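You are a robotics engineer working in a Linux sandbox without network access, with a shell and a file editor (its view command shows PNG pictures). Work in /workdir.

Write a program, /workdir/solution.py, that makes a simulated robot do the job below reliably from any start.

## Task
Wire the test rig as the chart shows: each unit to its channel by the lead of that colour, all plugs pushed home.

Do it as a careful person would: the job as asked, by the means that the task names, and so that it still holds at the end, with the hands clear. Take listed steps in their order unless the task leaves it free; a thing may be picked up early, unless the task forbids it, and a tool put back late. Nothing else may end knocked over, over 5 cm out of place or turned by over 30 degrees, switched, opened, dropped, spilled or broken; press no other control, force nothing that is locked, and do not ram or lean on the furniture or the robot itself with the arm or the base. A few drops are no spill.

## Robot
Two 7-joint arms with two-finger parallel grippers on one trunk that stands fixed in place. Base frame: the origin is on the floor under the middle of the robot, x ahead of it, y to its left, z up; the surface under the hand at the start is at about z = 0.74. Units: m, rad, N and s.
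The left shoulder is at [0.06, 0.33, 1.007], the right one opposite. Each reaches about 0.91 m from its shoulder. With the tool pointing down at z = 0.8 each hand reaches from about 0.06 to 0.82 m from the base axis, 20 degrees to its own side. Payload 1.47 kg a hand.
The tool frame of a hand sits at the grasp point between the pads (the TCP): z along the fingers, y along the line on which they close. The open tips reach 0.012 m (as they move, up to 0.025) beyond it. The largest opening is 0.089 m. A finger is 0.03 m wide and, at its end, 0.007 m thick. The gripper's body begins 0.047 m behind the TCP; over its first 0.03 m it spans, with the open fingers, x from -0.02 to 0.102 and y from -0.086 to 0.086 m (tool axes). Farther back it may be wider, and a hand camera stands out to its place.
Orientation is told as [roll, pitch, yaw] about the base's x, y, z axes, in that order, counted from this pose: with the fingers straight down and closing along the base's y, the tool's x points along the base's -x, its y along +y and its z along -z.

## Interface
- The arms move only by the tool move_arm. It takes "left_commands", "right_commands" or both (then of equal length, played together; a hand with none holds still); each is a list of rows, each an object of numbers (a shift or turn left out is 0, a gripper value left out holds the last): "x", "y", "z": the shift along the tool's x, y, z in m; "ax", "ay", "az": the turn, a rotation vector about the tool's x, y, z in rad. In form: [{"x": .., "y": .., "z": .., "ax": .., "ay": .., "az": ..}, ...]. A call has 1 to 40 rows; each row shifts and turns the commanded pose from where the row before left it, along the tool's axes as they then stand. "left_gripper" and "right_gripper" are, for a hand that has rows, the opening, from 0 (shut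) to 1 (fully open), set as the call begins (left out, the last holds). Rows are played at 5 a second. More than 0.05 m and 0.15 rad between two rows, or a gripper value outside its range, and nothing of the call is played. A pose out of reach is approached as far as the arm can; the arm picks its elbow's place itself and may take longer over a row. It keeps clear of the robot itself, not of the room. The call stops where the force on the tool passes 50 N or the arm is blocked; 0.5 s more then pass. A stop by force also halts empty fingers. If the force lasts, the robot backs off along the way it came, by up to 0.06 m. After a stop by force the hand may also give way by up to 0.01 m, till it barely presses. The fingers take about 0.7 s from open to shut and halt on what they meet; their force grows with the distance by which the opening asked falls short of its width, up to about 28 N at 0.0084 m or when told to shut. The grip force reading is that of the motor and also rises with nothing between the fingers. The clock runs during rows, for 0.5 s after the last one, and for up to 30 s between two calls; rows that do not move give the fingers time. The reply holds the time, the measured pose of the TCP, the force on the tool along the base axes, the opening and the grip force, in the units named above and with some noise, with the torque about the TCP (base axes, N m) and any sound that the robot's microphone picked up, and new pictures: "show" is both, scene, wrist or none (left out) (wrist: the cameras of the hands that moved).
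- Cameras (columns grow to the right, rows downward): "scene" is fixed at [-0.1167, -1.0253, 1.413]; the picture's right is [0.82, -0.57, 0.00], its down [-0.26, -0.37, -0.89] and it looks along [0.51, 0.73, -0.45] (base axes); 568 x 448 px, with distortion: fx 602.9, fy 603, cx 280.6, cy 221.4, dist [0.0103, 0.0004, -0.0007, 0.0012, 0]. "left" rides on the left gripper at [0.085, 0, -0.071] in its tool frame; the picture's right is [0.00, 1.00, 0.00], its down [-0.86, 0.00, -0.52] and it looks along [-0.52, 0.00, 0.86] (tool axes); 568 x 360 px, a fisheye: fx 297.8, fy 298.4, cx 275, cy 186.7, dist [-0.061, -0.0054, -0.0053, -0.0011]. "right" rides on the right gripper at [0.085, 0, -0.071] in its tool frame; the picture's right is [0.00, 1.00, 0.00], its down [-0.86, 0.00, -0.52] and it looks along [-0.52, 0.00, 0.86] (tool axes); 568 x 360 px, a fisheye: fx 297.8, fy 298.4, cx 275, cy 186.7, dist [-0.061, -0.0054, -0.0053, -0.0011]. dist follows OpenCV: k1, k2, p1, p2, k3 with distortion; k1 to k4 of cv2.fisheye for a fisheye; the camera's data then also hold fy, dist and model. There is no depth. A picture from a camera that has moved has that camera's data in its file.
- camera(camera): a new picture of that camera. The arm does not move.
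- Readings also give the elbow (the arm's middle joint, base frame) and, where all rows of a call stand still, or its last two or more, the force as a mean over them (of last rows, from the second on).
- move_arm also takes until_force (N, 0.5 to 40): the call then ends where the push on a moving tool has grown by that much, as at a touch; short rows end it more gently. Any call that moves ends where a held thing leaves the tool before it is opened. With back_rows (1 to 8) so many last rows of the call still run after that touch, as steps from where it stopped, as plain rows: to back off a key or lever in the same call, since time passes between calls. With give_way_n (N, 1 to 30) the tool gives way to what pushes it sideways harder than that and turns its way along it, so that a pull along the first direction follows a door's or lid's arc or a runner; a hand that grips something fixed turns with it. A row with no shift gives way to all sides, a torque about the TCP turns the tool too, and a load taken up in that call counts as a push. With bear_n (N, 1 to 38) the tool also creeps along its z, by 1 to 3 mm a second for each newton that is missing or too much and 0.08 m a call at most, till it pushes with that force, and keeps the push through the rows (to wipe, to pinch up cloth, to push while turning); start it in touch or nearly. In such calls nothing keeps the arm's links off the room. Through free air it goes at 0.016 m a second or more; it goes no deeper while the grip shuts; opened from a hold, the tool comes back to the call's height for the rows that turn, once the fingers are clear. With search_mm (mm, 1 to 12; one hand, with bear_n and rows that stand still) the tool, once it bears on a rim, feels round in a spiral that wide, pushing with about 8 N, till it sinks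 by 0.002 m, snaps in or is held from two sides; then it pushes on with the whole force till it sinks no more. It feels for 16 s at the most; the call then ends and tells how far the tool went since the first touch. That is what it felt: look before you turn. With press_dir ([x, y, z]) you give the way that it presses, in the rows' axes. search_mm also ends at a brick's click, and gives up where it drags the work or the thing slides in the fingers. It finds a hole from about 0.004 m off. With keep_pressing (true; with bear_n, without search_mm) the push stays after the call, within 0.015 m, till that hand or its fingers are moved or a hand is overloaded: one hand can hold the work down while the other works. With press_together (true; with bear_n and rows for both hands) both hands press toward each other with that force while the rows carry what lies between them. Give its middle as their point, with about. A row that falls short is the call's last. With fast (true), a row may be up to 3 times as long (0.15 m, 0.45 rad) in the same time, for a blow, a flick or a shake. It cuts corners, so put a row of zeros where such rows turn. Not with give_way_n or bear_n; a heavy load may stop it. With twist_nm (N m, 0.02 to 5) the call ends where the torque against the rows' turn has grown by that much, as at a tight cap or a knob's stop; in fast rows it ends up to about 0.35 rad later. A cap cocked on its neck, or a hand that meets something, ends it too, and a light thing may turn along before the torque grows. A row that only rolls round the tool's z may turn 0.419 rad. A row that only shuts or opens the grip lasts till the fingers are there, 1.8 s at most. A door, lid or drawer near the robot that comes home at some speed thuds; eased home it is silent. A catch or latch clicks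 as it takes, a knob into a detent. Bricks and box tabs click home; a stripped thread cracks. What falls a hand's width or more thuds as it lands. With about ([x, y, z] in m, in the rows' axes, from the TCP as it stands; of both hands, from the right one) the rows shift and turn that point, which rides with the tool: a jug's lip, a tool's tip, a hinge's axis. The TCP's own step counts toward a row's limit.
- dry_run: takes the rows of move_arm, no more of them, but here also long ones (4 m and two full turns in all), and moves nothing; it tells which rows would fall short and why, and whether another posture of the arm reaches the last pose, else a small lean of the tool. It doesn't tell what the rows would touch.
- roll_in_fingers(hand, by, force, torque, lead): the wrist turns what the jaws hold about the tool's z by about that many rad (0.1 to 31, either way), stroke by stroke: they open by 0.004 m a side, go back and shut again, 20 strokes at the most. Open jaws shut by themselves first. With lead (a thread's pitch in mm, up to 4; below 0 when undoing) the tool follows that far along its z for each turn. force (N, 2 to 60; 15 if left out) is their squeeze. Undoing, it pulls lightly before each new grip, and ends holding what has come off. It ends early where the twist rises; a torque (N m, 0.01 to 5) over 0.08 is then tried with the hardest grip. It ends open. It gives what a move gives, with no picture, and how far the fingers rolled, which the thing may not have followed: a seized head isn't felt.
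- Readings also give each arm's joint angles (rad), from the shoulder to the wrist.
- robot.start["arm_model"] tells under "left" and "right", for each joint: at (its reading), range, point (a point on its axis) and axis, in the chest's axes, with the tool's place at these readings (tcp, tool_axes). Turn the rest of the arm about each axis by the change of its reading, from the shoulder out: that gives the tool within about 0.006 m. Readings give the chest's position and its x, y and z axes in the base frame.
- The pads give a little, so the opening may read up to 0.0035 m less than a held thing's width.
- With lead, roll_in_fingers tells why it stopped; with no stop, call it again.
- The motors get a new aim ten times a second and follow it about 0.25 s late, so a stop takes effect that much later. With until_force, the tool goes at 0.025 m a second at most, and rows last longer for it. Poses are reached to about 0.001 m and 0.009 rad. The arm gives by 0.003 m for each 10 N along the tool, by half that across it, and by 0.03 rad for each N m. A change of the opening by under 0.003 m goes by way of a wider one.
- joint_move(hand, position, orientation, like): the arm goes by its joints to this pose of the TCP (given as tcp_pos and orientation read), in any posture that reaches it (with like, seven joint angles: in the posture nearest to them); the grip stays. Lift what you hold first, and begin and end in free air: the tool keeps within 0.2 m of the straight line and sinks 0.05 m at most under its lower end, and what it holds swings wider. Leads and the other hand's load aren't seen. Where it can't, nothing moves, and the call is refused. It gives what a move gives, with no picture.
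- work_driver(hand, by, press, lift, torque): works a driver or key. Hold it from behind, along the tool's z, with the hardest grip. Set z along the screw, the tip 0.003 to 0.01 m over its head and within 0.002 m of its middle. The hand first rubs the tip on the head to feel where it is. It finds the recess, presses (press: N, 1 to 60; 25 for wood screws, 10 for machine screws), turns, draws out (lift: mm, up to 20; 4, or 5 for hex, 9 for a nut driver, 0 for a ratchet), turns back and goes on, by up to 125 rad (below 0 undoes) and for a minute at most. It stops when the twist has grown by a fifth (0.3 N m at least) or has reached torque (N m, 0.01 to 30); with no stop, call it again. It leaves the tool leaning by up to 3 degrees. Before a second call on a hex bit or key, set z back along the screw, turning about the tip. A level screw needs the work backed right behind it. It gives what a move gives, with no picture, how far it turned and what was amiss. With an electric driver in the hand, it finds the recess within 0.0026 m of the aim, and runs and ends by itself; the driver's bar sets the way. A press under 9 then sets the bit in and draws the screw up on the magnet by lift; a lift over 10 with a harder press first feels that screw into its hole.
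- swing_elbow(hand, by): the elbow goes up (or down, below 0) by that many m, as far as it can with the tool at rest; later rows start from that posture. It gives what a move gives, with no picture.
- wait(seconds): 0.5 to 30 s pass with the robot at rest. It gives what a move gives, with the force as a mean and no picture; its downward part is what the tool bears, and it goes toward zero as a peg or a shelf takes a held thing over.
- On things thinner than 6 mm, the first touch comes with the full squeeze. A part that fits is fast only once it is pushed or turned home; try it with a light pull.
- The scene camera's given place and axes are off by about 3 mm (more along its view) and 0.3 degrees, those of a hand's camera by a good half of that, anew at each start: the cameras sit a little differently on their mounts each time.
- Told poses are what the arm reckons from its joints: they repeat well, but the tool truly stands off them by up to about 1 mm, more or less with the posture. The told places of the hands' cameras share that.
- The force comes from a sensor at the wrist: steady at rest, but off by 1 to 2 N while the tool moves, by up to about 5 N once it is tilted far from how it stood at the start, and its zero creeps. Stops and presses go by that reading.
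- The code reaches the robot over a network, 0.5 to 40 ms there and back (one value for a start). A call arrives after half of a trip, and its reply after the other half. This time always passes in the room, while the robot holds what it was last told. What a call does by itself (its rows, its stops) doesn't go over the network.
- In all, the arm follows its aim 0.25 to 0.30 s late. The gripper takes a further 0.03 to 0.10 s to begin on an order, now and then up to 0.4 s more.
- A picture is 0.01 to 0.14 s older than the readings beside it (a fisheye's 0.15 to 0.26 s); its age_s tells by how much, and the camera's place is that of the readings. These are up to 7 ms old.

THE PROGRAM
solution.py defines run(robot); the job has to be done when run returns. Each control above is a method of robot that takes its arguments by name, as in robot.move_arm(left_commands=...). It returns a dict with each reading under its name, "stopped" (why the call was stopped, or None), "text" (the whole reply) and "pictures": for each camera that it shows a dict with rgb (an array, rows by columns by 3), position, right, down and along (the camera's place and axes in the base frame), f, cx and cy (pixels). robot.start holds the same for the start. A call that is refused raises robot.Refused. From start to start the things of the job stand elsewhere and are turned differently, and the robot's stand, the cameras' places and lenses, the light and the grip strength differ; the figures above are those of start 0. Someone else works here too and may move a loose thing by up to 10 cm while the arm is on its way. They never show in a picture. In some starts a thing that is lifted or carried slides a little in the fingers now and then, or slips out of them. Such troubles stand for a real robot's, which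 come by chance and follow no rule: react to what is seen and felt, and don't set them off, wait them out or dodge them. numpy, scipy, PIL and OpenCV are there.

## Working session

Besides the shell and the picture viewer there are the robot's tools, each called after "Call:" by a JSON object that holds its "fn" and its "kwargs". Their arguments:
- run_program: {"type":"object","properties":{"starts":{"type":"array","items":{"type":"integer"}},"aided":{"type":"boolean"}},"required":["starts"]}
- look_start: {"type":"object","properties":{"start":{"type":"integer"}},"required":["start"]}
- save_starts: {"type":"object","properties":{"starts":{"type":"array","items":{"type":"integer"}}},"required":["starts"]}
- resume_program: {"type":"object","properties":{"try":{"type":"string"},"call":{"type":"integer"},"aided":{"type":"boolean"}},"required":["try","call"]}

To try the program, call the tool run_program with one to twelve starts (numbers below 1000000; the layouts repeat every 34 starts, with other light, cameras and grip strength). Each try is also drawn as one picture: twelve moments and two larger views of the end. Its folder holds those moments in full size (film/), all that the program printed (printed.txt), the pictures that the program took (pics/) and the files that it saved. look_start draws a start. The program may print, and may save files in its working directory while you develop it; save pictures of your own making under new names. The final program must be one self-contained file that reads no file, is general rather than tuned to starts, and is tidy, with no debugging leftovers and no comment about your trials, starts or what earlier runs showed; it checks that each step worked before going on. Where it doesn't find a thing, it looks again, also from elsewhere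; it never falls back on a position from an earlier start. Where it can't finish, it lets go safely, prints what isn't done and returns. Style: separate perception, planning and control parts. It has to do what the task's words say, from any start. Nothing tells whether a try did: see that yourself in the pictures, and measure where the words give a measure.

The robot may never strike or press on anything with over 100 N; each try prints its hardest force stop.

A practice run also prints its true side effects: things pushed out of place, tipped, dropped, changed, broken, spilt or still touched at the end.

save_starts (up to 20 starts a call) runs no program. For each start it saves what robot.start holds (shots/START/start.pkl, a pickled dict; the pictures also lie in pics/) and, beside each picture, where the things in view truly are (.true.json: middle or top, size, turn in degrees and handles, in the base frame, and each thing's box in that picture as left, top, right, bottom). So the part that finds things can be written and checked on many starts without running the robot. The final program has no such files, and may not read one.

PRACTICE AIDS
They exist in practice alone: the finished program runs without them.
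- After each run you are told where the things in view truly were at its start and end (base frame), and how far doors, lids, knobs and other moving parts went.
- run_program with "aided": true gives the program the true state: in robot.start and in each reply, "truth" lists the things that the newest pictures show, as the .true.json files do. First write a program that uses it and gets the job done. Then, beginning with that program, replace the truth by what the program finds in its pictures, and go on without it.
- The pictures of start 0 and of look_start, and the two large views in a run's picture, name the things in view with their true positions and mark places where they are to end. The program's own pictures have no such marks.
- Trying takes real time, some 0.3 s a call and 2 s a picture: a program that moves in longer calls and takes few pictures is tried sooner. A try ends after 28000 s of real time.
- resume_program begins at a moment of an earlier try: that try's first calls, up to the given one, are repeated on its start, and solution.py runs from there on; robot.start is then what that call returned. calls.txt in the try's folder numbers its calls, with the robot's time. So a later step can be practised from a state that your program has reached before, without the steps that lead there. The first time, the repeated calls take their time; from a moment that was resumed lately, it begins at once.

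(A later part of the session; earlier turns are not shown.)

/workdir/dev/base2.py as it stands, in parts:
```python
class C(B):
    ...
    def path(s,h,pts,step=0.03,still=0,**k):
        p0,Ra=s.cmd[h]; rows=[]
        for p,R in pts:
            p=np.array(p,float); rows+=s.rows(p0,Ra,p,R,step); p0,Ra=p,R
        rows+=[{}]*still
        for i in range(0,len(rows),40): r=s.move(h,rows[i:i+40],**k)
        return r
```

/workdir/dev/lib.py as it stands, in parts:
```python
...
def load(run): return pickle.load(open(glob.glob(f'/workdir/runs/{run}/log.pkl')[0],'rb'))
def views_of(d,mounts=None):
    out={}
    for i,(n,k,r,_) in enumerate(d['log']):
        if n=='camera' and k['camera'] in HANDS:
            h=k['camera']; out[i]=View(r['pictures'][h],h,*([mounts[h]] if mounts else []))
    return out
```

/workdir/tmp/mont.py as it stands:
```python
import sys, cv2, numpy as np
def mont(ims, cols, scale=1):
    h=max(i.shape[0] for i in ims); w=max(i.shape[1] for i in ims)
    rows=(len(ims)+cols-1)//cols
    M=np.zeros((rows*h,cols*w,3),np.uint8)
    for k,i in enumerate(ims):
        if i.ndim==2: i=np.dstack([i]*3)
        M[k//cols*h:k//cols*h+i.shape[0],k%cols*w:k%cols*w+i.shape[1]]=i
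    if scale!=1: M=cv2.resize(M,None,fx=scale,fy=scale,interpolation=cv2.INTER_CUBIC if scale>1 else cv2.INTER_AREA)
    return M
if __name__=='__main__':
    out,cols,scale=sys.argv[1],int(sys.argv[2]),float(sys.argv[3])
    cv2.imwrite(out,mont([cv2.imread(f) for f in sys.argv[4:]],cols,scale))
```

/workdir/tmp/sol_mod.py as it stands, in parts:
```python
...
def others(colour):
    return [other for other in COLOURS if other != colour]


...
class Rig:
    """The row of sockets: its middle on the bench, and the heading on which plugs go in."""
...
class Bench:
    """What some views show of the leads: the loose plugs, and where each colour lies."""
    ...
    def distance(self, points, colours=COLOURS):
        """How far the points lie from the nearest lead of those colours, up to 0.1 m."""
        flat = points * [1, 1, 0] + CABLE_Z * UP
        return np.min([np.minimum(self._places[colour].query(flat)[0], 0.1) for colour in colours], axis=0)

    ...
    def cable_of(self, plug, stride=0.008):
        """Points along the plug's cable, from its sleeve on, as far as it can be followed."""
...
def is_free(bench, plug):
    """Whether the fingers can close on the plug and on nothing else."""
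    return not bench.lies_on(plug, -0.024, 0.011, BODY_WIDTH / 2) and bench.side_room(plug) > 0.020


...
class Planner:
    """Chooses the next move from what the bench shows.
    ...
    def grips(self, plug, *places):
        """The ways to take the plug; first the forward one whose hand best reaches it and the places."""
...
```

```bash
cd /workdir && ls && ls runs 2>/dev/null | tail -30; cat dev/logger.py dev/resume.py dev/lib.py dev/ed.py; cat tmp/rep.sh tmp/ov.py tmp/all.py tmp/plan.py tmp/calls.py
```

```text
dev
pics
runs
shots
solution.py
src
start0
tmp
012_start1
013_start11
013_start19
013_start23
013_start28
013_start30
013_start33
013_start5
013_start9
014_start11
014_start23
014_start30
014_start5
015_start11
016_start1022
016_start1023
016_start1029
016_start1033
016_start1035
016_start1039
016_start1048
016_start1053
017_start1039
018_start1039
019_start1039
020_start1039
021_start1027
021_start1028
021_start1030
021_start1031


# ---- development logger ----
import pickle as _pickle, time as _time, traceback as _tb
_run = run
class _Proxy:
    def __init__(s, robot):
        s._r = robot; s.Refused = robot.Refused; s.log = []
        s.start = {k: v for k, v in robot.start.items() if k != 'truth'}
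        s.log.append(('start', {}, robot.start, []))
    def __getattr__(s, name):
        f = getattr(s._r, name)
        def call(**k):
            r = f(**k)
            s.log.append((name, k, r, [fr.name for fr in _tb.extract_stack()[-7:-1]]))
            return {k: v for k, v in r.items() if k != 'truth'}
        return call
def run(robot):
    global _P
    _P = _Proxy(robot); t0 = _time.time()
    try:
        _run(_P)
    finally:
        _pickle.dump(dict(log=_P.log, notes=_NOTES), open('log.pkl', 'wb'))
        open('notes.txt', 'w').write('\n'.join(f'{n} {t}' for n, t, _ in _NOTES) + '\n')
        print('real time', round(_time.time() - t0))
_NOTES = []
def _note(text, data=None):
    _NOTES.append((len(_P.log) - 1, text, data))
def _at(rig, p):
    return f'({rig.out(p[:3]):.2f},{rig.side(p[:3]):.2f},{p[3]:.1f})'
"""usage: resume.py RUN CALL HAND 'code' -> solution.py that restores the job's state and runs code"""
import sys,glob; sys.path.insert(0,'/workdir/dev')
from lib import *
d=load(sys.argv[1]); call=int(sys.argv[2]); o,y,m=[x for n,t,x in d['notes'] if t=='rig'][0]
B=[(n,x) for n,t,x in d['notes'] if t.startswith('bench')]; seated=([x for n,x in B if n<=call+2] or [{}])[-1]
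s=''.join(open(f).read() for f in sorted(glob.glob('/workdir/src/*.py')))
body='\n'.join('    '+l for l in sys.argv[4].split('\n'))
s+=f'''
def run(robot):
    job=Job.__new__(Job); job.arms=arms=Arms(robot); job.rig=rig=Rig({o[0]},{o[1]},{y})
    arms.mounts={{h:np.array(v) for h,v in {({h:v.tolist() for h,v in m.items()})}.items()}}
    job.wiring={{'red': (3, 6), 'yellow': (4, 7), 'green': (0, 2), 'blue': (1, 5)}}
    job.seated,job.awkward,job.laid={({int(k):v for k,v in seated.items()})},[],[]
    job.pressed=set(); job.hand=hand=Hand(arms,{sys.argv[3]!r},rig)
    job.find_rig=job.survey=job.read_chart=lambda: None
{body}
'''
open('/workdir/solution.py','w').write(s+open('/workdir/dev/logger.py').read())
import glob,sys,pickle,json,types
sys.path[:0]=['/workdir/dev','/workdir/tmp']
_src=''.join(open(f).read() for f in sorted(glob.glob('/workdir/src/*.py')))
_src+='\nNOTES=[]\ndef _note(t,d=None):\n    NOTES.append((t,d))\n'
import os
_m=types.ModuleType('sol_mod'); sys.modules['sol_mod']=_m; open('/workdir/tmp/sol_mod.py','w').write(_src); exec(compile(_src,'/workdir/tmp/sol_mod.py','exec'),_m.__dict__)
from sol_mod import *
import sol_mod
from mont import mont
np.set_printoptions(precision=4,suppress=True,linewidth=200)
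def start(s): return pickle.load(open(f'/workdir/shots/{s}/start.pkl','rb'))
def truth(s):
    T={}
    for c in ('scene','left','right'):
        for t in json.load(open(f'/workdir/shots/{s}/pics/000_{c}.true.json'))['things']: T[(t['name'],tuple(t.get('centre',[0])))]=t
    return list(T.values())
def snap(run,i,mount=(0.,)*6):
    d=pickle.load(open(glob.glob(f'/workdir/runs/{run}*/snap_{i:03d}_*.pkl')[0],'rb')); v=View(d['pic'],d['cam'],mount); v.d=d; return v
def overlay(v,plug,half=60,k=5,reach=3):
    c=v.project(plug.centre).round().astype(int)
    M=np.array([[k,0,-(c[0]-half)*k],[0,k,-(c[1]-half)*k]],float)
    im=cv2.warpAffine(v.rgb[...,::-1].copy(),M,(2*half*k,2*half*k),flags=cv2.INTER_CUBIC)
    im=np.clip(im*1.5,0,255).astype(np.uint8)
    loc,ed,out,f=outline_edges(v,plug,reach)
    for p in v.project(plug.centre+loc@plug.axes.T): cv2.circle(im,tuple(((p-c+half)*k).round().astype(int).tolist()),1,(255,255,255),-1)
    for p in ed[f]: cv2.circle(im,tuple(((p-c+half)*k).round().astype(int).tolist()),1,(255,255,0),-1)
    cv2.circle(im,tuple(((v.project(plug.along(PIN_TIP))-c+half)*k).round().astype(int).tolist()),2,(255,0,255),-1)
    return im
def true_plug(t):
    A=turned(np.radians(t['yaw']+90),np.radians(90-t['tilt']))
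    return Plug(t['name'].split()[0],np.array(t['centre'])+A[:,0]*(0.035-PIN_TIP),A)


def load(run): return pickle.load(open(glob.glob(f'/workdir/runs/{run}/log.pkl')[0],'rb'))
def views_of(d,mounts=None):
    out={}
    for i,(n,k,r,_) in enumerate(d['log']):
        if n=='camera' and k['camera'] in HANDS:
            h=k['camera']; out[i]=View(r['pictures'][h],h,*([mounts[h]] if mounts else []))
    return out
def edit(p,*pairs):
    s=open('/workdir/src/'+p).read()
    for a,b in zip(pairs[::2],pairs[1::2]):
        if isinstance(a,tuple):
            i=s.index(a[0]); j=s.index(a[1],i) if a[1] else len(s); s=s[:i]+b+s[j:]; continue
        assert s.count(a)==1,(p,a,s.count(a))
        s=s.replace(a,b)
    open('/workdir/src/'+p,'w').write(s)
cd /workdir; N=${1:-$(ls runs | tail -1 | cut -c1-3)}; date
python3 tmp/sum.py "${N}_*" | sed -E 's/\([-0-9.,]*\)>\([-0-9.,]*\)/>/g; s/\|[0-9]+ //g' | cut -c1-1200
for r in runs/${N}_*; do python3 tmp/calls.py $(basename $r) | cut -c1-220 | sed "s/^/${r##*start}: /"; done
import sys; sys.path.insert(0,'/workdir/dev')
from lib import *
d=load(sys.argv[1]); V=views_of(d)
idx=[int(a) for a in sys.argv[2:]]
full=bool(idx)
idx=idx or [n for n,t,_ in d['notes'] if t.startswith('bench')]
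ims=[]
for i in idx:
    im=V[i].rgb[...,::-1].copy(); im=im if full else im[:250]
    cv2.putText(im,str(i),(3,18),0,.6,(255,255,255),2); ims.append(im)
cv2.imwrite('/workdir/tmp/a.png',mont(ims,min(3,len(ims))))
import sys; sys.path.insert(0,'/workdir/dev')
from lib import *
d=load(sys.argv[1]); V=views_of(d); a,b=map(int,sys.argv[2:4]) if len(sys.argv)>2 else (0,9999)
ims=[]
for i in V:
    if a<=i<=b:
        im=V[i].rgb[...,::-1].copy(); cv2.putText(im,str(i),(3,18),0,.6,(255,255,255),2); ims.append(im)
cv2.imwrite('/workdir/tmp/a.png',mont(ims,3) if len(ims)<7 else cv2.resize(mont(ims,4),None,fx=0.7,fy=0.7,interpolation=cv2.INTER_AREA))
import sys; sys.path.insert(0,'/workdir/dev')
from lib import *
W={'red':(3,6),'yellow':(4,7),'green':(0,2),'blue':(1,5)}
d=load(sys.argv[1]); o,y,m=[x for n,t,x in d['notes'] if t=='rig'][0]; V=views_of(d,m); rig=Rig(o[0],o[1],y)
for n,t,x in d['notes']:
    if t.startswith('bench') and n in map(int,sys.argv[2:]):
        b=Bench([V[n]],rig,x); mv=Planner(rig,W,x,b,[],[]).next_move()
        print(n,sum(map(len,b.plugs.values()))+len(x),mv if not isinstance(mv,Carry) else (mv.plug.colour,mv.grip,mv.socket,mv.goal))
import sys; sys.path.insert(0,'/workdir/dev')
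from lib import *
d=load(sys.argv[1]); a,b=(int(sys.argv[2]),int(sys.argv[3])) if len(sys.argv)>2 else (1,9999)
for i,(n,k,r,st) in enumerate(d['log']):
    if not a<=i<=b or n=='camera': continue
    extra={x:str(r[x])[:110] for x in r if any(w in x for w in ('reach','short','heard','left the','since'))}
    if len(sys.argv)<=2 and (not (r['stopped'] or extra) or 'push_home' in st or 'search_mm' in k or (not extra and 'as much as' in r['stopped'] and 'let_go' not in st and set(st) & {'plug_in','close_at','set_down'})): continue
    h=k.get('hand') or ('left' if 'left_commands' in k else 'right')
    st=[s for s in st if s not in('move','move_all','call','run','do')]
    print(i,r['t'],n[:5],h,'/'.join(st[-2:]),r[h+'_tcp_pos'],r[h+'_ft_force'],r[h+'_opening'],(r['stopped'] or '')[:150],extra or '')
```

```bash
cd /workdir && python3 - <<'E'
import sys; sys.path.insert(0,'dev')
from lib import *
d=load('021_start1030')
for i,(n,k,r,st) in enumerate(d['log']):
    if n=='camera': continue
    print(i,n,st[-3:], 'L',r['left_tcp_pos'],r['left_orientation'],r['left_joint angles'])
    print('     R',r['right_tcp_pos'],r['right_joint angles'], r['stopped'], {x:str(r[x])[:200] for x in r if any(w in x for w in ('reach','short'))})
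print(d['log'][0][2]['arm_model']['left'])
E
```

```text
0 start [] L [0.4235, 0.3262, 1.0576] [0.0, 0.0, 0.002] [-1.011, -0.606, 0.768, 2.147, 0.41, 1.466, 2.758]
     R [0.4523, -0.0983, 1.0319] [0.457, -0.079, 0.073, 1.941, 0.005, 1.279, -2.613] None {}
1 move_arm ['do', 'survey', 'move_all'] L [0.4242, 0.2581, 0.8897] [-0.002, -0.298, -0.298] [-0.688, -0.613, 0.92, 2.719, 0.864, 0.686, 2.398]
     R [0.4235, -0.1419, 0.8905] [0.457, -0.258, 0.035, 2.653, -0.11, 0.457, -2.859] None {}
4 move_arm ['do', 'survey', 'move_all'] L [0.4447, 0.2928, 0.8698] [0.002, -0.501, -0.002] [-0.714, -0.494, 1.054, 2.805, 1.176, 0.262, 2.424]
     R [0.443, -0.1769, 0.8701] [0.031, -0.236, 0.335, 2.761, -0.635, 0.168, -2.161] None {}
7 move_arm ['do', 'survey', 'move_all'] L [0.4496, 0.2385, 0.82] [-0.001, 0.002, -0.007] [-1.405, -0.471, 1.646, 2.445, 0.693, 0.789, 2.854]
     R [0.4486, -0.1216, 0.8204] [0.246, 0.147, 0.248, 2.337, -0.061, 0.663, -2.595] None {}
10 move_arm ['do', 'survey', 'move_all'] L [0.4359, 0.229, 0.8569] [-0.004, -0.187, 0.541] [-1.312, -1.806, 1.265, 2.478, 1.497, 1.758, 3.058]
     R [0.4341, -0.1118, 0.8599] [0.339, -0.002, 0.253, 2.405, -0.288, 0.684, -1.726] None {'left hand out of reach, approached as far as the arm can': 'row 5 (row 5: joint 7 at its end (1 is at the shoulder); short by 0.004 m and 0.052 rad)'}
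13 move_arm ['do', 'survey', 'move_all'] L [0.4358, 0.2299, 0.9503] [-0.002, -0.185, 0.542] [-1.395, -1.621, 1.04, 2.347, 1.241, 1.796, 3.032]
     R [0.4336, -0.112, 0.95] [0.351, -0.159, 0.25, 2.286, -0.176, 0.942, -1.841] None {}
14 joint_move ['use', 'withdraw', 'unwind'] L [0.4359, 0.2299, 0.9499] [0.0, -0.185, 0.541] [-1.395, -1.621, 1.04, 2.347, 1.241, 1.794, 3.032]
     R [0.3006, -0.4692, 1.0505] [-0.093, -0.738, -0.3, 2.393, -0.201, 1.468, -2.59] None {}
15 move_arm ['move', 'move', 'move_all'] L [0.4262, 0.1379, 0.9338] [-0.002, -0.358, 0.253] [-1.257, -2.021, 0.977, 2.412, 1.525, 1.937, 3.0]
     R [0.3008, -0.4692, 1.0504] [-0.093, -0.738, -0.3, 2.393, -0.201, 1.468, -2.588] None {'left hand out of reach, approached as far as the arm can': "row 3 (row 3: the arm would meet the robot's body; short by 0.01 m and 0.035 rad)"}
17 move_arm ['move', 'move', 'move_all'] L [0.4263, 0.1383, 0.9338] [-0.004, -0.356, 0.255] [-1.258, -2.018, 0.977, 2.412, 1.525, 1.937, 2.998]
     R [0.3008, -0.4691, 1.0504] [-0.093, -0.738, -0.3, 2.393, -0.201, 1.468, -2.588] None {'left hand out of reach, approached as far as the arm can': "row 1 (row 1: the arm would meet the robot's body; short by 0.029 m and 0.122 rad)"}
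19 move_arm ['move', 'move', 'move_all'] L [0.4263, 0.1382, 0.9338] [-0.004, -0.356, 0.255] [-1.258, -2.018, 0.977, 2.412, 1.525, 1.937, 2.998]
     R [0.3008, -0.4691, 1.0504] [-0.093, -0.738, -0.3, 2.393, -0.201, 1.468, -2.588] None {'left hand out of reach, approached as far as the arm can': "row 1 (row 1: the arm would meet the robot's body; short by 0.028 m and 0.122 rad)"}
21 move_arm ['move', 'move', 'move_all'] L [0.4263, 0.1382, 0.9338] [-0.004, -0.356, 0.255] [-1.258, -2.018, 0.977, 2.412, 1.525, 1.937, 2.998]
     R [0.3008, -0.4691, 1.0504] [-0.093, -0.738, -0.3, 2.393, -0.201, 1.468, -2.588] None {'left hand out of reach, approached as far as the arm can': "row 1 (row 1: the arm would meet the robot's body; short by 0.037 m and 0.087 rad)"}
23 move_arm ['move', 'move', 'move_all'] L [0.4263, 0.1382, 0.9338] [-0.004, -0.356, 0.255] [-1.258, -2.018, 0.977, 2.412, 1.525, 1.937, 2.998]
     R [0.3008, -0.4691, 1.0504] [-0.093, -0.738, -0.3, 2.393, -0.201, 1.468, -2.588] None {'left hand out of reach, approached as far as the arm can': "row 1 (row 1: the arm would meet the robot's body; short by 0.024 m and 0.105 rad)"}
25 move_arm ['withdraw', 'move', 'move_all'] L [0.4265, 0.1377, 0.9495] [-0.005, -0.356, 0.255] [-1.279, -1.976, 0.942, 2.384, 1.485, 1.939, 2.986]
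     R [0.3009, -0.469, 1.0504] [-0.093, -0.738, -0.3, 2.393, -0.201, 1.468, -2.588] None {}
26 joint_move ['finish', 'withdraw', 'unwind'] L [0.3003, 0.4699, 1.0501] [0.0, 0.0, 0.852] [-0.098, -0.738, -0.298, 2.395, -0.199, 1.464, -2.59]
     R [0.3009, -0.469, 1.0504] [-0.093, -0.738, -0.3, 2.393, -0.201, 1.468, -2.588] None {}
27 joint_move ['finish', 'withdraw', 'unwind'] L [0.3003, 0.4699, 1.0502] [-0.002, 0.0, 0.852] [-0.098, -0.738, -0.298, 2.395, -0.199, 1.464, -2.59]
     R [0.3, -0.4707, 1.0504] [-0.072, -0.742, -0.318, 2.391, -0.213, 1.47, -2.58] None {}
{'at': [-1.01089, -0.60598, 0.76829, 2.14728, 0.41015, 1.46538, 2.75814], 'range': [[-3.05433, 3.05433], [-2.02458, 2.05949], [-3.05433, 3.05433], [-0.05236, 3.15905], [-3.05433, 3.05433], [-1.65806, 3.10669], [-3.05433, 3.05433]], 'point': [[0.06, 0.33, 0.0], [0.06, 0.33, 0.0], [-0.0286, 0.1886, 0.2408], [0.0188, 0.1955, 0.2623], [0.3529, 0.2976, 0.2972], [0.3529, 0.2976, 0.2972], [0.4234, 0.3261, 0.2002]], 'axis': [[0.0, 0.0, -1.0], [-0.8473, 0.5311, 0.0], [0.3025, 0.4827, -0.8219], [-0.306, 0.8658, 0.3958], [-0.9217, -0.3736, 0.1046], [-0.3757, 0.9267, -0.0008], [-0.0008, 0.0005, 1.0]], 'slides': [False, False, False, False, False, False, False], 'tcp': [0.4235, 0.3261, 0.0504], 'tool_axes': [[-1.0, -0.0017, -0.0008], [-0.0017, 1.0, -0.0005], [0.0008, -0.0005, -1.0]]}
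```

```bash
cd /workdir && grep -vE "step|hover q|closed|carried|pushed|paired" runs/021_start1031/notes.txt | cut -c1-230; python3 tmp/ov.py 021_start1031
```

```text
12 rig
21 bench {'red': [(0.123, 0.252, -0.09), (0.131, 0.173, -0.1)], 'yellow': [(0.053, -0.09, 0.6), (0.101, -0.026, 0.65)], 'green': [(0.086, -0.163, -0.2), (0.101, -0.242, -0.22)], 'blue': [(0.115, 0.047, 0.58), (0.158, 0.114, 0.58)]
21 MOVE ybrg right green (0.11,-0.24,-0.2) -> (0.22,-0.29,0.0)
39 bench {'red': [(0.123, 0.252, -0.09), (0.131, 0.173, -0.1)], 'yellow': [(0.053, -0.09, 0.61), (0.101, -0.025, 0.64)], 'green': [(0.086, -0.163, -0.14), (0.206, -0.29, -0.63)], 'blue': [(0.115, 0.047, 0.58), (0.158, 0.115, 0.59)
39 MOVE ybrg right green (0.09,-0.16,-0.1) -> (0.22,-0.22,0.0)
56 bench {'red': [(0.122, 0.252, -0.09), (0.131, 0.172, -0.1)], 'yellow': [(0.054, -0.09, 0.52), (0.11, -0.028, 0.45)], 'green': [(0.191, -0.241, -0.62), (0.211, -0.283, -0.91)], 'blue': [(0.114, 0.046, 0.57), (0.158, 0.114, 0.59)
56 MOVE ybrg right yellow (0.12,-0.03,0.5) -> 4
82 bench {'red': [(0.122, 0.252, -0.09), (0.131, 0.172, -0.09)], 'yellow': [(0.052, -0.091, 0.6)], 'green': [(0.179, -0.232, -1.1), (0.21, -0.28, -1.06)], 'blue': [(0.114, 0.047, 0.57), (0.157, 0.114, 0.59)]}
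82 MOVE ybrg right green (0.18,-0.23,-1.1) -> (0.22,-0.36,0.0)
99 bench {'red': [(0.122, 0.253, -0.09), (0.131, 0.173, -0.1)], 'yellow': [(0.043, -0.096, 0.59)], 'green': [(0.223, -0.341, -1.52), (0.232, -0.28, -1.74)], 'blue': [(0.114, 0.047, 0.58), (0.158, 0.115, 0.59)]}
99 MOVE ybrg right yellow (0.05,-0.10,0.5) -> 7
124 bench {'red': [(0.122, 0.253, -0.09), (0.131, 0.173, -0.09)], 'green': [(0.211, -0.331, -1.74), (0.232, -0.274, -1.96)], 'blue': [(0.114, 0.048, 0.58), (0.158, 0.115, 0.59)]}
124 MOVE brg left red (0.14,0.17,-0.1) -> (0.22,0.22,0.0)
142 bench {'red': [(0.124, 0.252, -0.14), (0.206, 0.217, -0.02)], 'green': [(0.212, -0.332, -1.75), (0.233, -0.275, -1.95)], 'blue': [(0.115, 0.047, 0.58), (0.158, 0.114, 0.59)]}
142 MOVE brg left blue (0.16,0.11,0.6) -> 1
167 bench {'red': [(0.124, 0.253, -0.16), (0.203, 0.215, -0.06)], 'green': [(0.212, -0.332, -1.74), (0.233, -0.275, -1.96)], 'blue': [(0.107, 0.054, -0.51)]}
167 MOVE brg right blue (0.11,0.06,-0.5) -> 5
194 bench {'red': [(0.124, 0.252, -0.16), (0.202, 0.215, -0.05)], 'green': [(0.211, -0.332, -1.75), (0.233, -0.275, -1.96)]}
194 MOVE rg left red (0.21,0.22,-0.1) -> 6
225 bench {'red': [(0.198, 0.03, 1.36)], 'green': [(0.212, -0.331, -1.74), (0.233, -0.276, -1.96)]}
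225 MOVE rg left red (0.20,0.02,1.4) -> 3
251 bench {'green': [(0.212, -0.332, -1.74), (0.233, -0.276, -1.97)]}
251 MOVE g right green (0.23,-0.27,-2.0) -> (0.22,0.10,0.0)
269 bench {'green': [(0.21, 0.104, -0.03), (0.151, -0.196, -2.52)]}
269 MOVE g left green (0.22,0.10,-0.0) -> 0
281 touch 0.0011
282 searched 0.0200 
296 bench {'green': [(0.15, -0.075, -2.33)]}
296 MOVE g left TUG (0.11,0.07,1.5) -> (0.11,0.13,1.5)
300 cable (array([0.39635652, 0.08326041, 0.75733333]), np.float64(1.3873153756277765))
304 tug caught True 0.0027
305 tug dragged True None
309 HOOKED
314 bench {'green': [(0.115, -0.058, -1.83)]}
```

View /workdir/tmp/a.png

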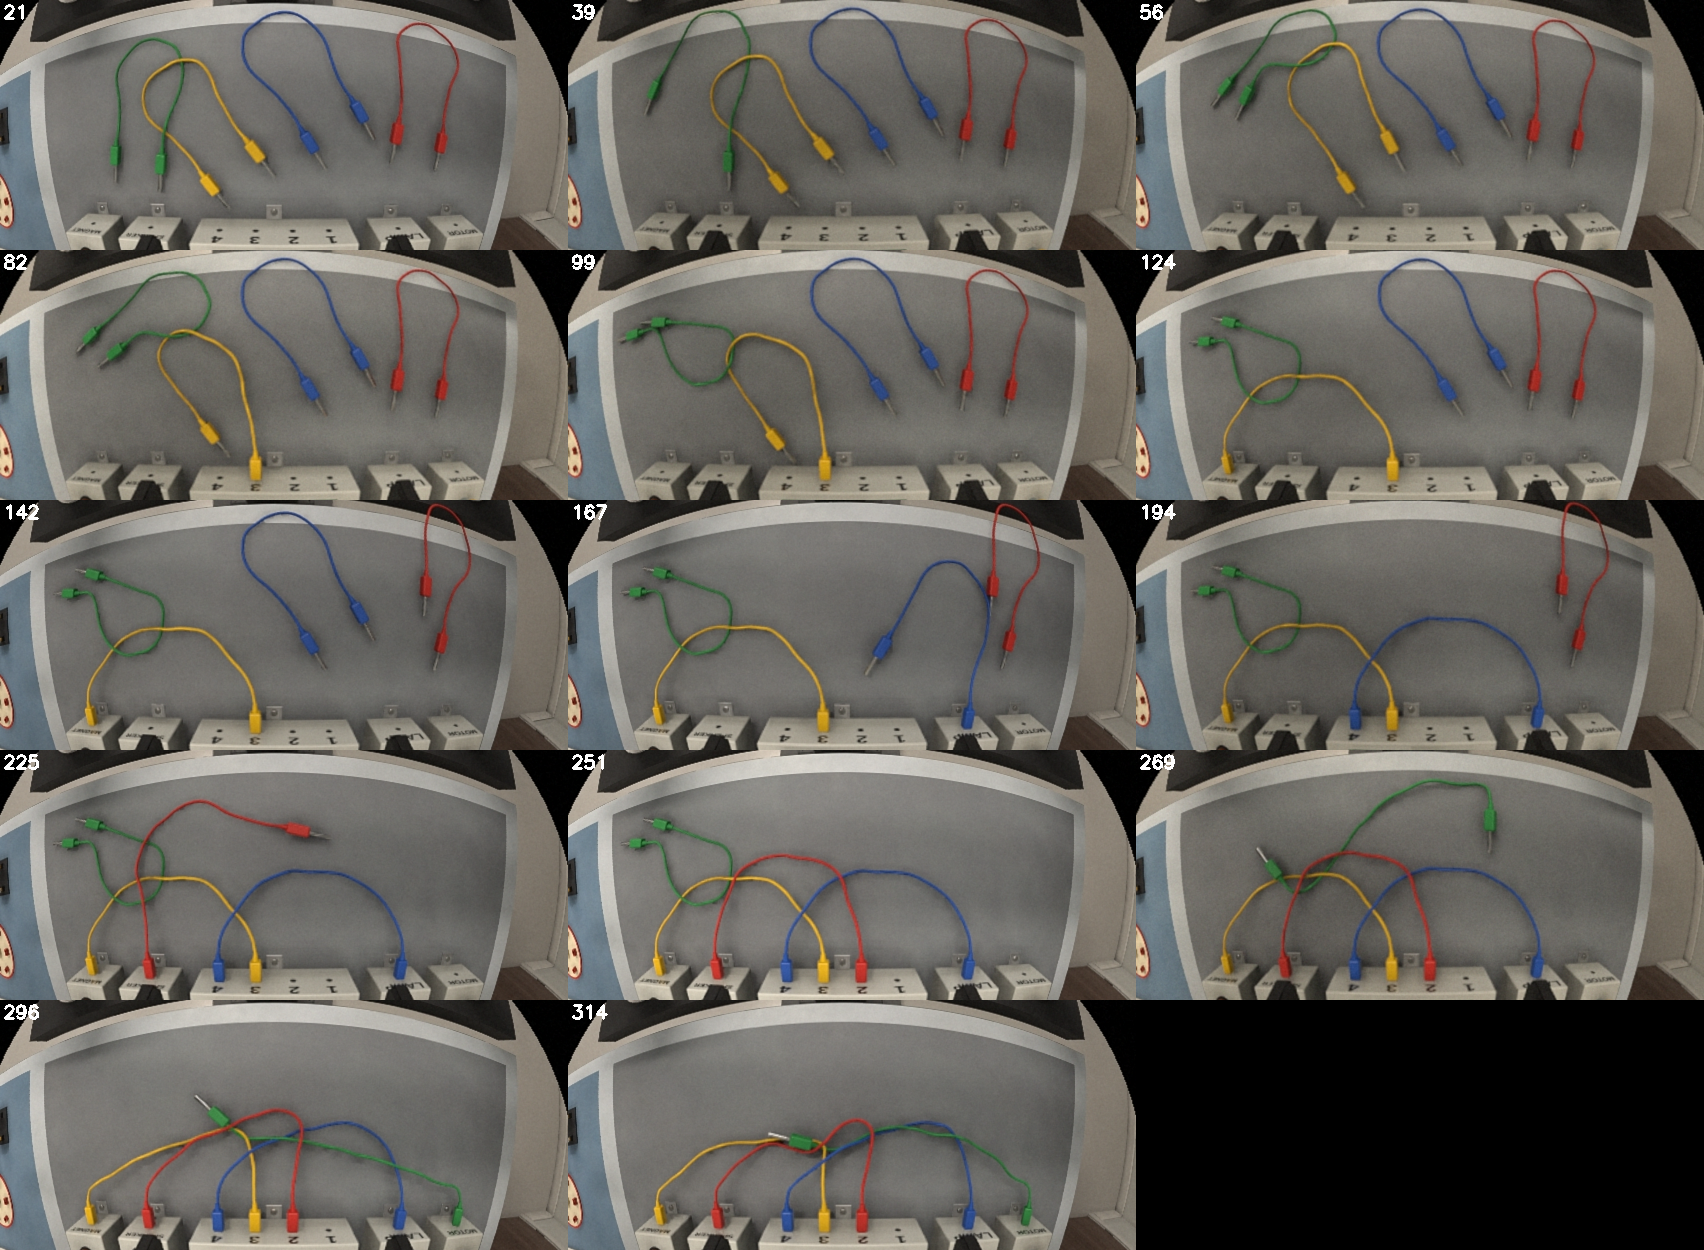

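```bash
cd /workdir && sed -n 262,272p runs/021_start1031/calls.txt | cut -c1-120; python3 dev/resume.py 021_start1031 266 right '
planner = Planner(rig, job.wiring, job.seated, job.look_over(), [], [])
move = planner.next_move()
job.use(move.grip.hand); hand=job.hand
tip = hand.take(*job.close_look(move.plug, move.grip))
hand.move(at_height(hand.aim, CARRY_Z), step=CARRYING)
a=hand.aim.copy(); b=pose_at(rig.point(0.28,0.54,TABLE_Z+0.22),1.2)
for s in np.linspace(0,1,13)[1:]:
    ok=hand.feel(a+s*(b-a), force=12)
    print(round(s,2), ok, arms.force("left"), hand.opening)
    if s>0.3: robot.camera(camera="scene")
'
```

```text
262 389.9 s move_arm
263 391.6 s move_arm
264 392.8 s move_arm
265 394.3 s move_arm
266 399.1 s move_arm
267 400.8 s joint_move
268 402.1 s move_arm
269 402.1 s camera
270 404.3 s joint_move
271 407.3 s move_arm
272 407.3 s camera
```

Call:
{"fn": "resume_program", "kwargs": {"try": "021_start1031", "call": 266}}

```text
start 1031: the program ran to its end; ended at 443 s after 34 calls; force stops 0; side effects: rig green lead b is still touched; picture: runs/022_start1031/film.png
truly, at the start (base frame, m): red lead middle [0.269, 0.234, 0.743]; red plug middle [0.393, 0.261, 0.747], turned -96.0 degrees; red plug middle [0.384, 0.181, 0.747], turned -96.0 degrees; blue lead middle [0.277, 0.03, 0.743]; blue plug middle [0.356, 0.129, 0.747], turned -57.0 degrees; blue plug middle [0.4, 0.062, 0.747], turned -57.0 degrees; yellow lead middle [0.339, -0.114, 0.744]; yellow plug middle [0.413, -0.01, 0.747], turned -53.0 degrees; yellow plug middle [0.46, -0.074, 0.747], turned -54.0 degrees; green lead middle [0.304, -0.171, 0.743]; green plug middle [0.43, -0.154, 0.748], turned -101.0 degrees; green plug middle [0.414, -0.233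, 0.747], turned -101.0 degrees; wiring chart middle [0.769, 0.041, 0.873], turned -93.0 degrees
truly, at the end (base frame, m): red lead middle [0.39, -0.064, 0.759]; red plug middle [0.502, 0.035, 0.78], turned -90.0 degrees; red plug middle [0.502, -0.17, 0.78], turned -90.0 degrees; blue lead middle [0.401, 0.064, 0.759]; blue plug middle [0.502, 0.19, 0.78], turned -90.0 degrees; blue plug middle [0.502, -0.065, 0.78], turned -90.0 degrees; yellow lead middle [0.405, -0.136, 0.758]; yellow plug middle [0.502, -0.015, 0.78], turned -90.0 degrees; yellow plug middle [0.502, -0.28, 0.78], turned -91.0 degrees; green lead middle [0.273, 0.389, 0.856]; green plug middle [0.312, 0.223, 0.747], turned -160.0 degrees; green plug middle [0.232, 0.566, 0.942], turned -22.0 degrees; pony middle [0.297, -0.574, 0.787], turned -90.0 degrees; pony middle [0.347, -0.574, 0.787], turned -90.0 degrees; pony middle [0.297, -0.64, 0.787], turned -90.0 degrees; pony middle [0.347, -0.64, 0.787], turned -90.0 degrees
0.08 True [-0.1 -0.2 -0.5] 0.0204
0.17 True [ 0.2 -0.3 -0.6] 0.0204
0.25 True [ 0.2 -0.9 -0.1] 0.0204
0.33 True [ 0.4 -1.2 -0.5] 0.0204
0.42 True [ 0.8 -1.8 -0.6] 0.0204
0.5 True [ 0.1 -0.1  0. ] 0.0204
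0.58 True [ 0.2 -0.4 -0.4] 0.0204
0.67 True [-0.3 -0.5  0.2] 0.0204
0.75 True [-0.2 -0.3 -0.2] 0.0204
0.83 True [-0.2 -0.3 -0.3] 0.0204
0.92 True [ 0.3 -0.1 -0.2] 0.0204
1.0 True [ 0.1 -0.1 -0.1] 0.0204
real time 159
```

```bash
cd /workdir && python3 - <<'E'
import sys; sys.path.insert(0,'dev')
from lib import *
d=load('022_start1031')
ims=[r['pictures']['scene']['rgb'][...,::-1].copy() for n,k,r,_ in d['log'] if n=='camera' and k['camera']=='scene']
cv2.imwrite('tmp/a.png',mont([cv2.resize(i[60:330,90:470],None,fx=1.5,fy=1.5,interpolation=cv2.INTER_CUBIC) for i in (ims[0],ims[1],ims[2],ims[3],ims[5],ims[8])],3))
print([ (n,t) for n,t,_ in d['notes']])
E
```

```text
[(3, "bench {'green': [(0.151, -0.196, -2.52), (0.21, 0.104, -0.02)]}"), (8, 'hover q 0.99 room 0.100 free True'), (12, 'closed True opening 0.0204 z 0.7685 raised 0.0014 pre 0.033')]
```

View /workdir/tmp/a.png

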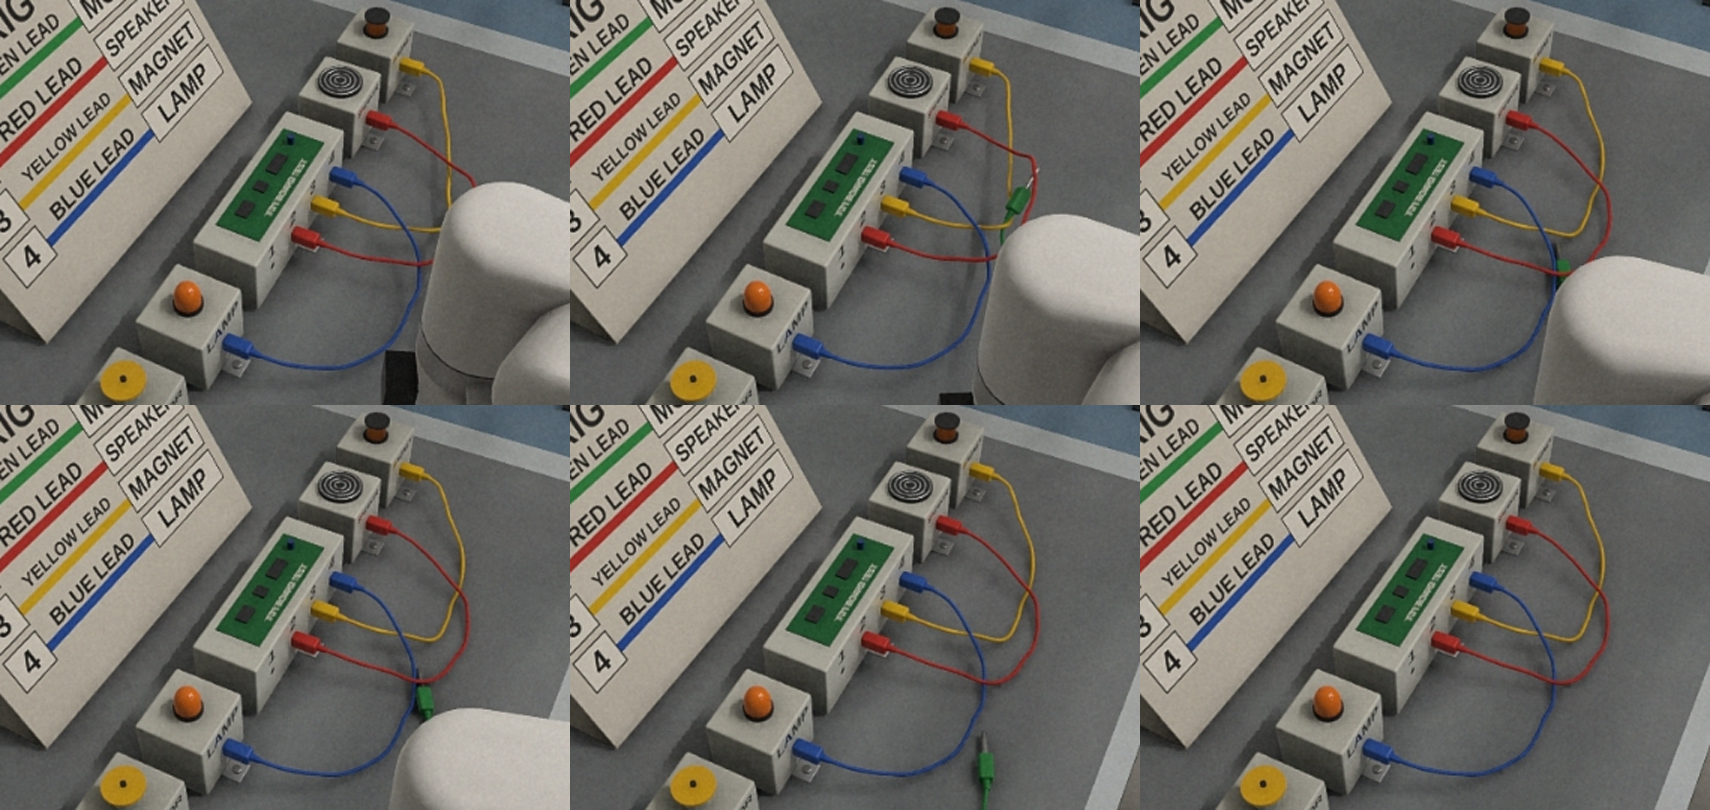

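```bash
cd /workdir && python3 - <<'E'
import sys; sys.path.insert(0,'dev')
from lib import *
W={'red':(3,6),'yellow':(4,7),'green':(0,2),'blue':(1,5)}
d=load('021_start1031'); o,y,m=[x for n,t,x in d['notes'] if t=='rig'][0]; V=views_of(d,m); rig=Rig(o[0],o[1],y)
for n,t,x in d['notes']:
    if t.startswith('bench') and n in (296,314):
        b=Bench([V[n]],rig,x); P=Planner(rig,W,x,b,[],[]); p=b.plugs['green'][0]
        print(n,p.centre,p.quality,p.yaw,is_free(b,p),P.grips(p))
        c=b.cable_of(p); print(len(c), b.distance(c,others('green')).round(3))
        print([ (t['centre'],t.get('tilt')) for t in d['log'][n][2]['truth'] if t['name']=='green plug'])
ims=[cv2.resize(V[n].rgb[80:240,120:440,::-1],None,fx=2.6,fy=2.6,interpolation=cv2.INTER_CUBIC) for n in (296,314)]
cv2.imwrite('tmp/a.png',mont(ims,2))
E
```

```text
296 [ 0.3574 -0.0648  0.7475] 1.0 -2.331612622813417 False []
48 [0.002 0.003 0.001 0.001 0.006 0.006 0.004 0.003 0.003 0.005 0.006 0.005 0.001 0.004 0.012 0.02  0.024 0.026 0.03  0.034 0.037 0.038 0.038 0.035 0.032 0.027 0.022 0.016 0.011 0.008 0.004 0.004 0.006
 0.012 0.018 0.023 0.03  0.037 0.044 0.05  0.056 0.062 0.07  0.078 0.085 0.092 0.098 0.1  ]
[([0.351, -0.07, 0.748], 90), ([0.502, 0.3, 0.78], 91)]
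314 [ 0.3918 -0.0482  0.7475] 0.8222222222222222 -1.8335260208690303 False []
4 [0.001 0.    0.006 0.003]
[([0.387, -0.055, 0.759], 101), ([0.502, 0.3, 0.78], 90)]
```

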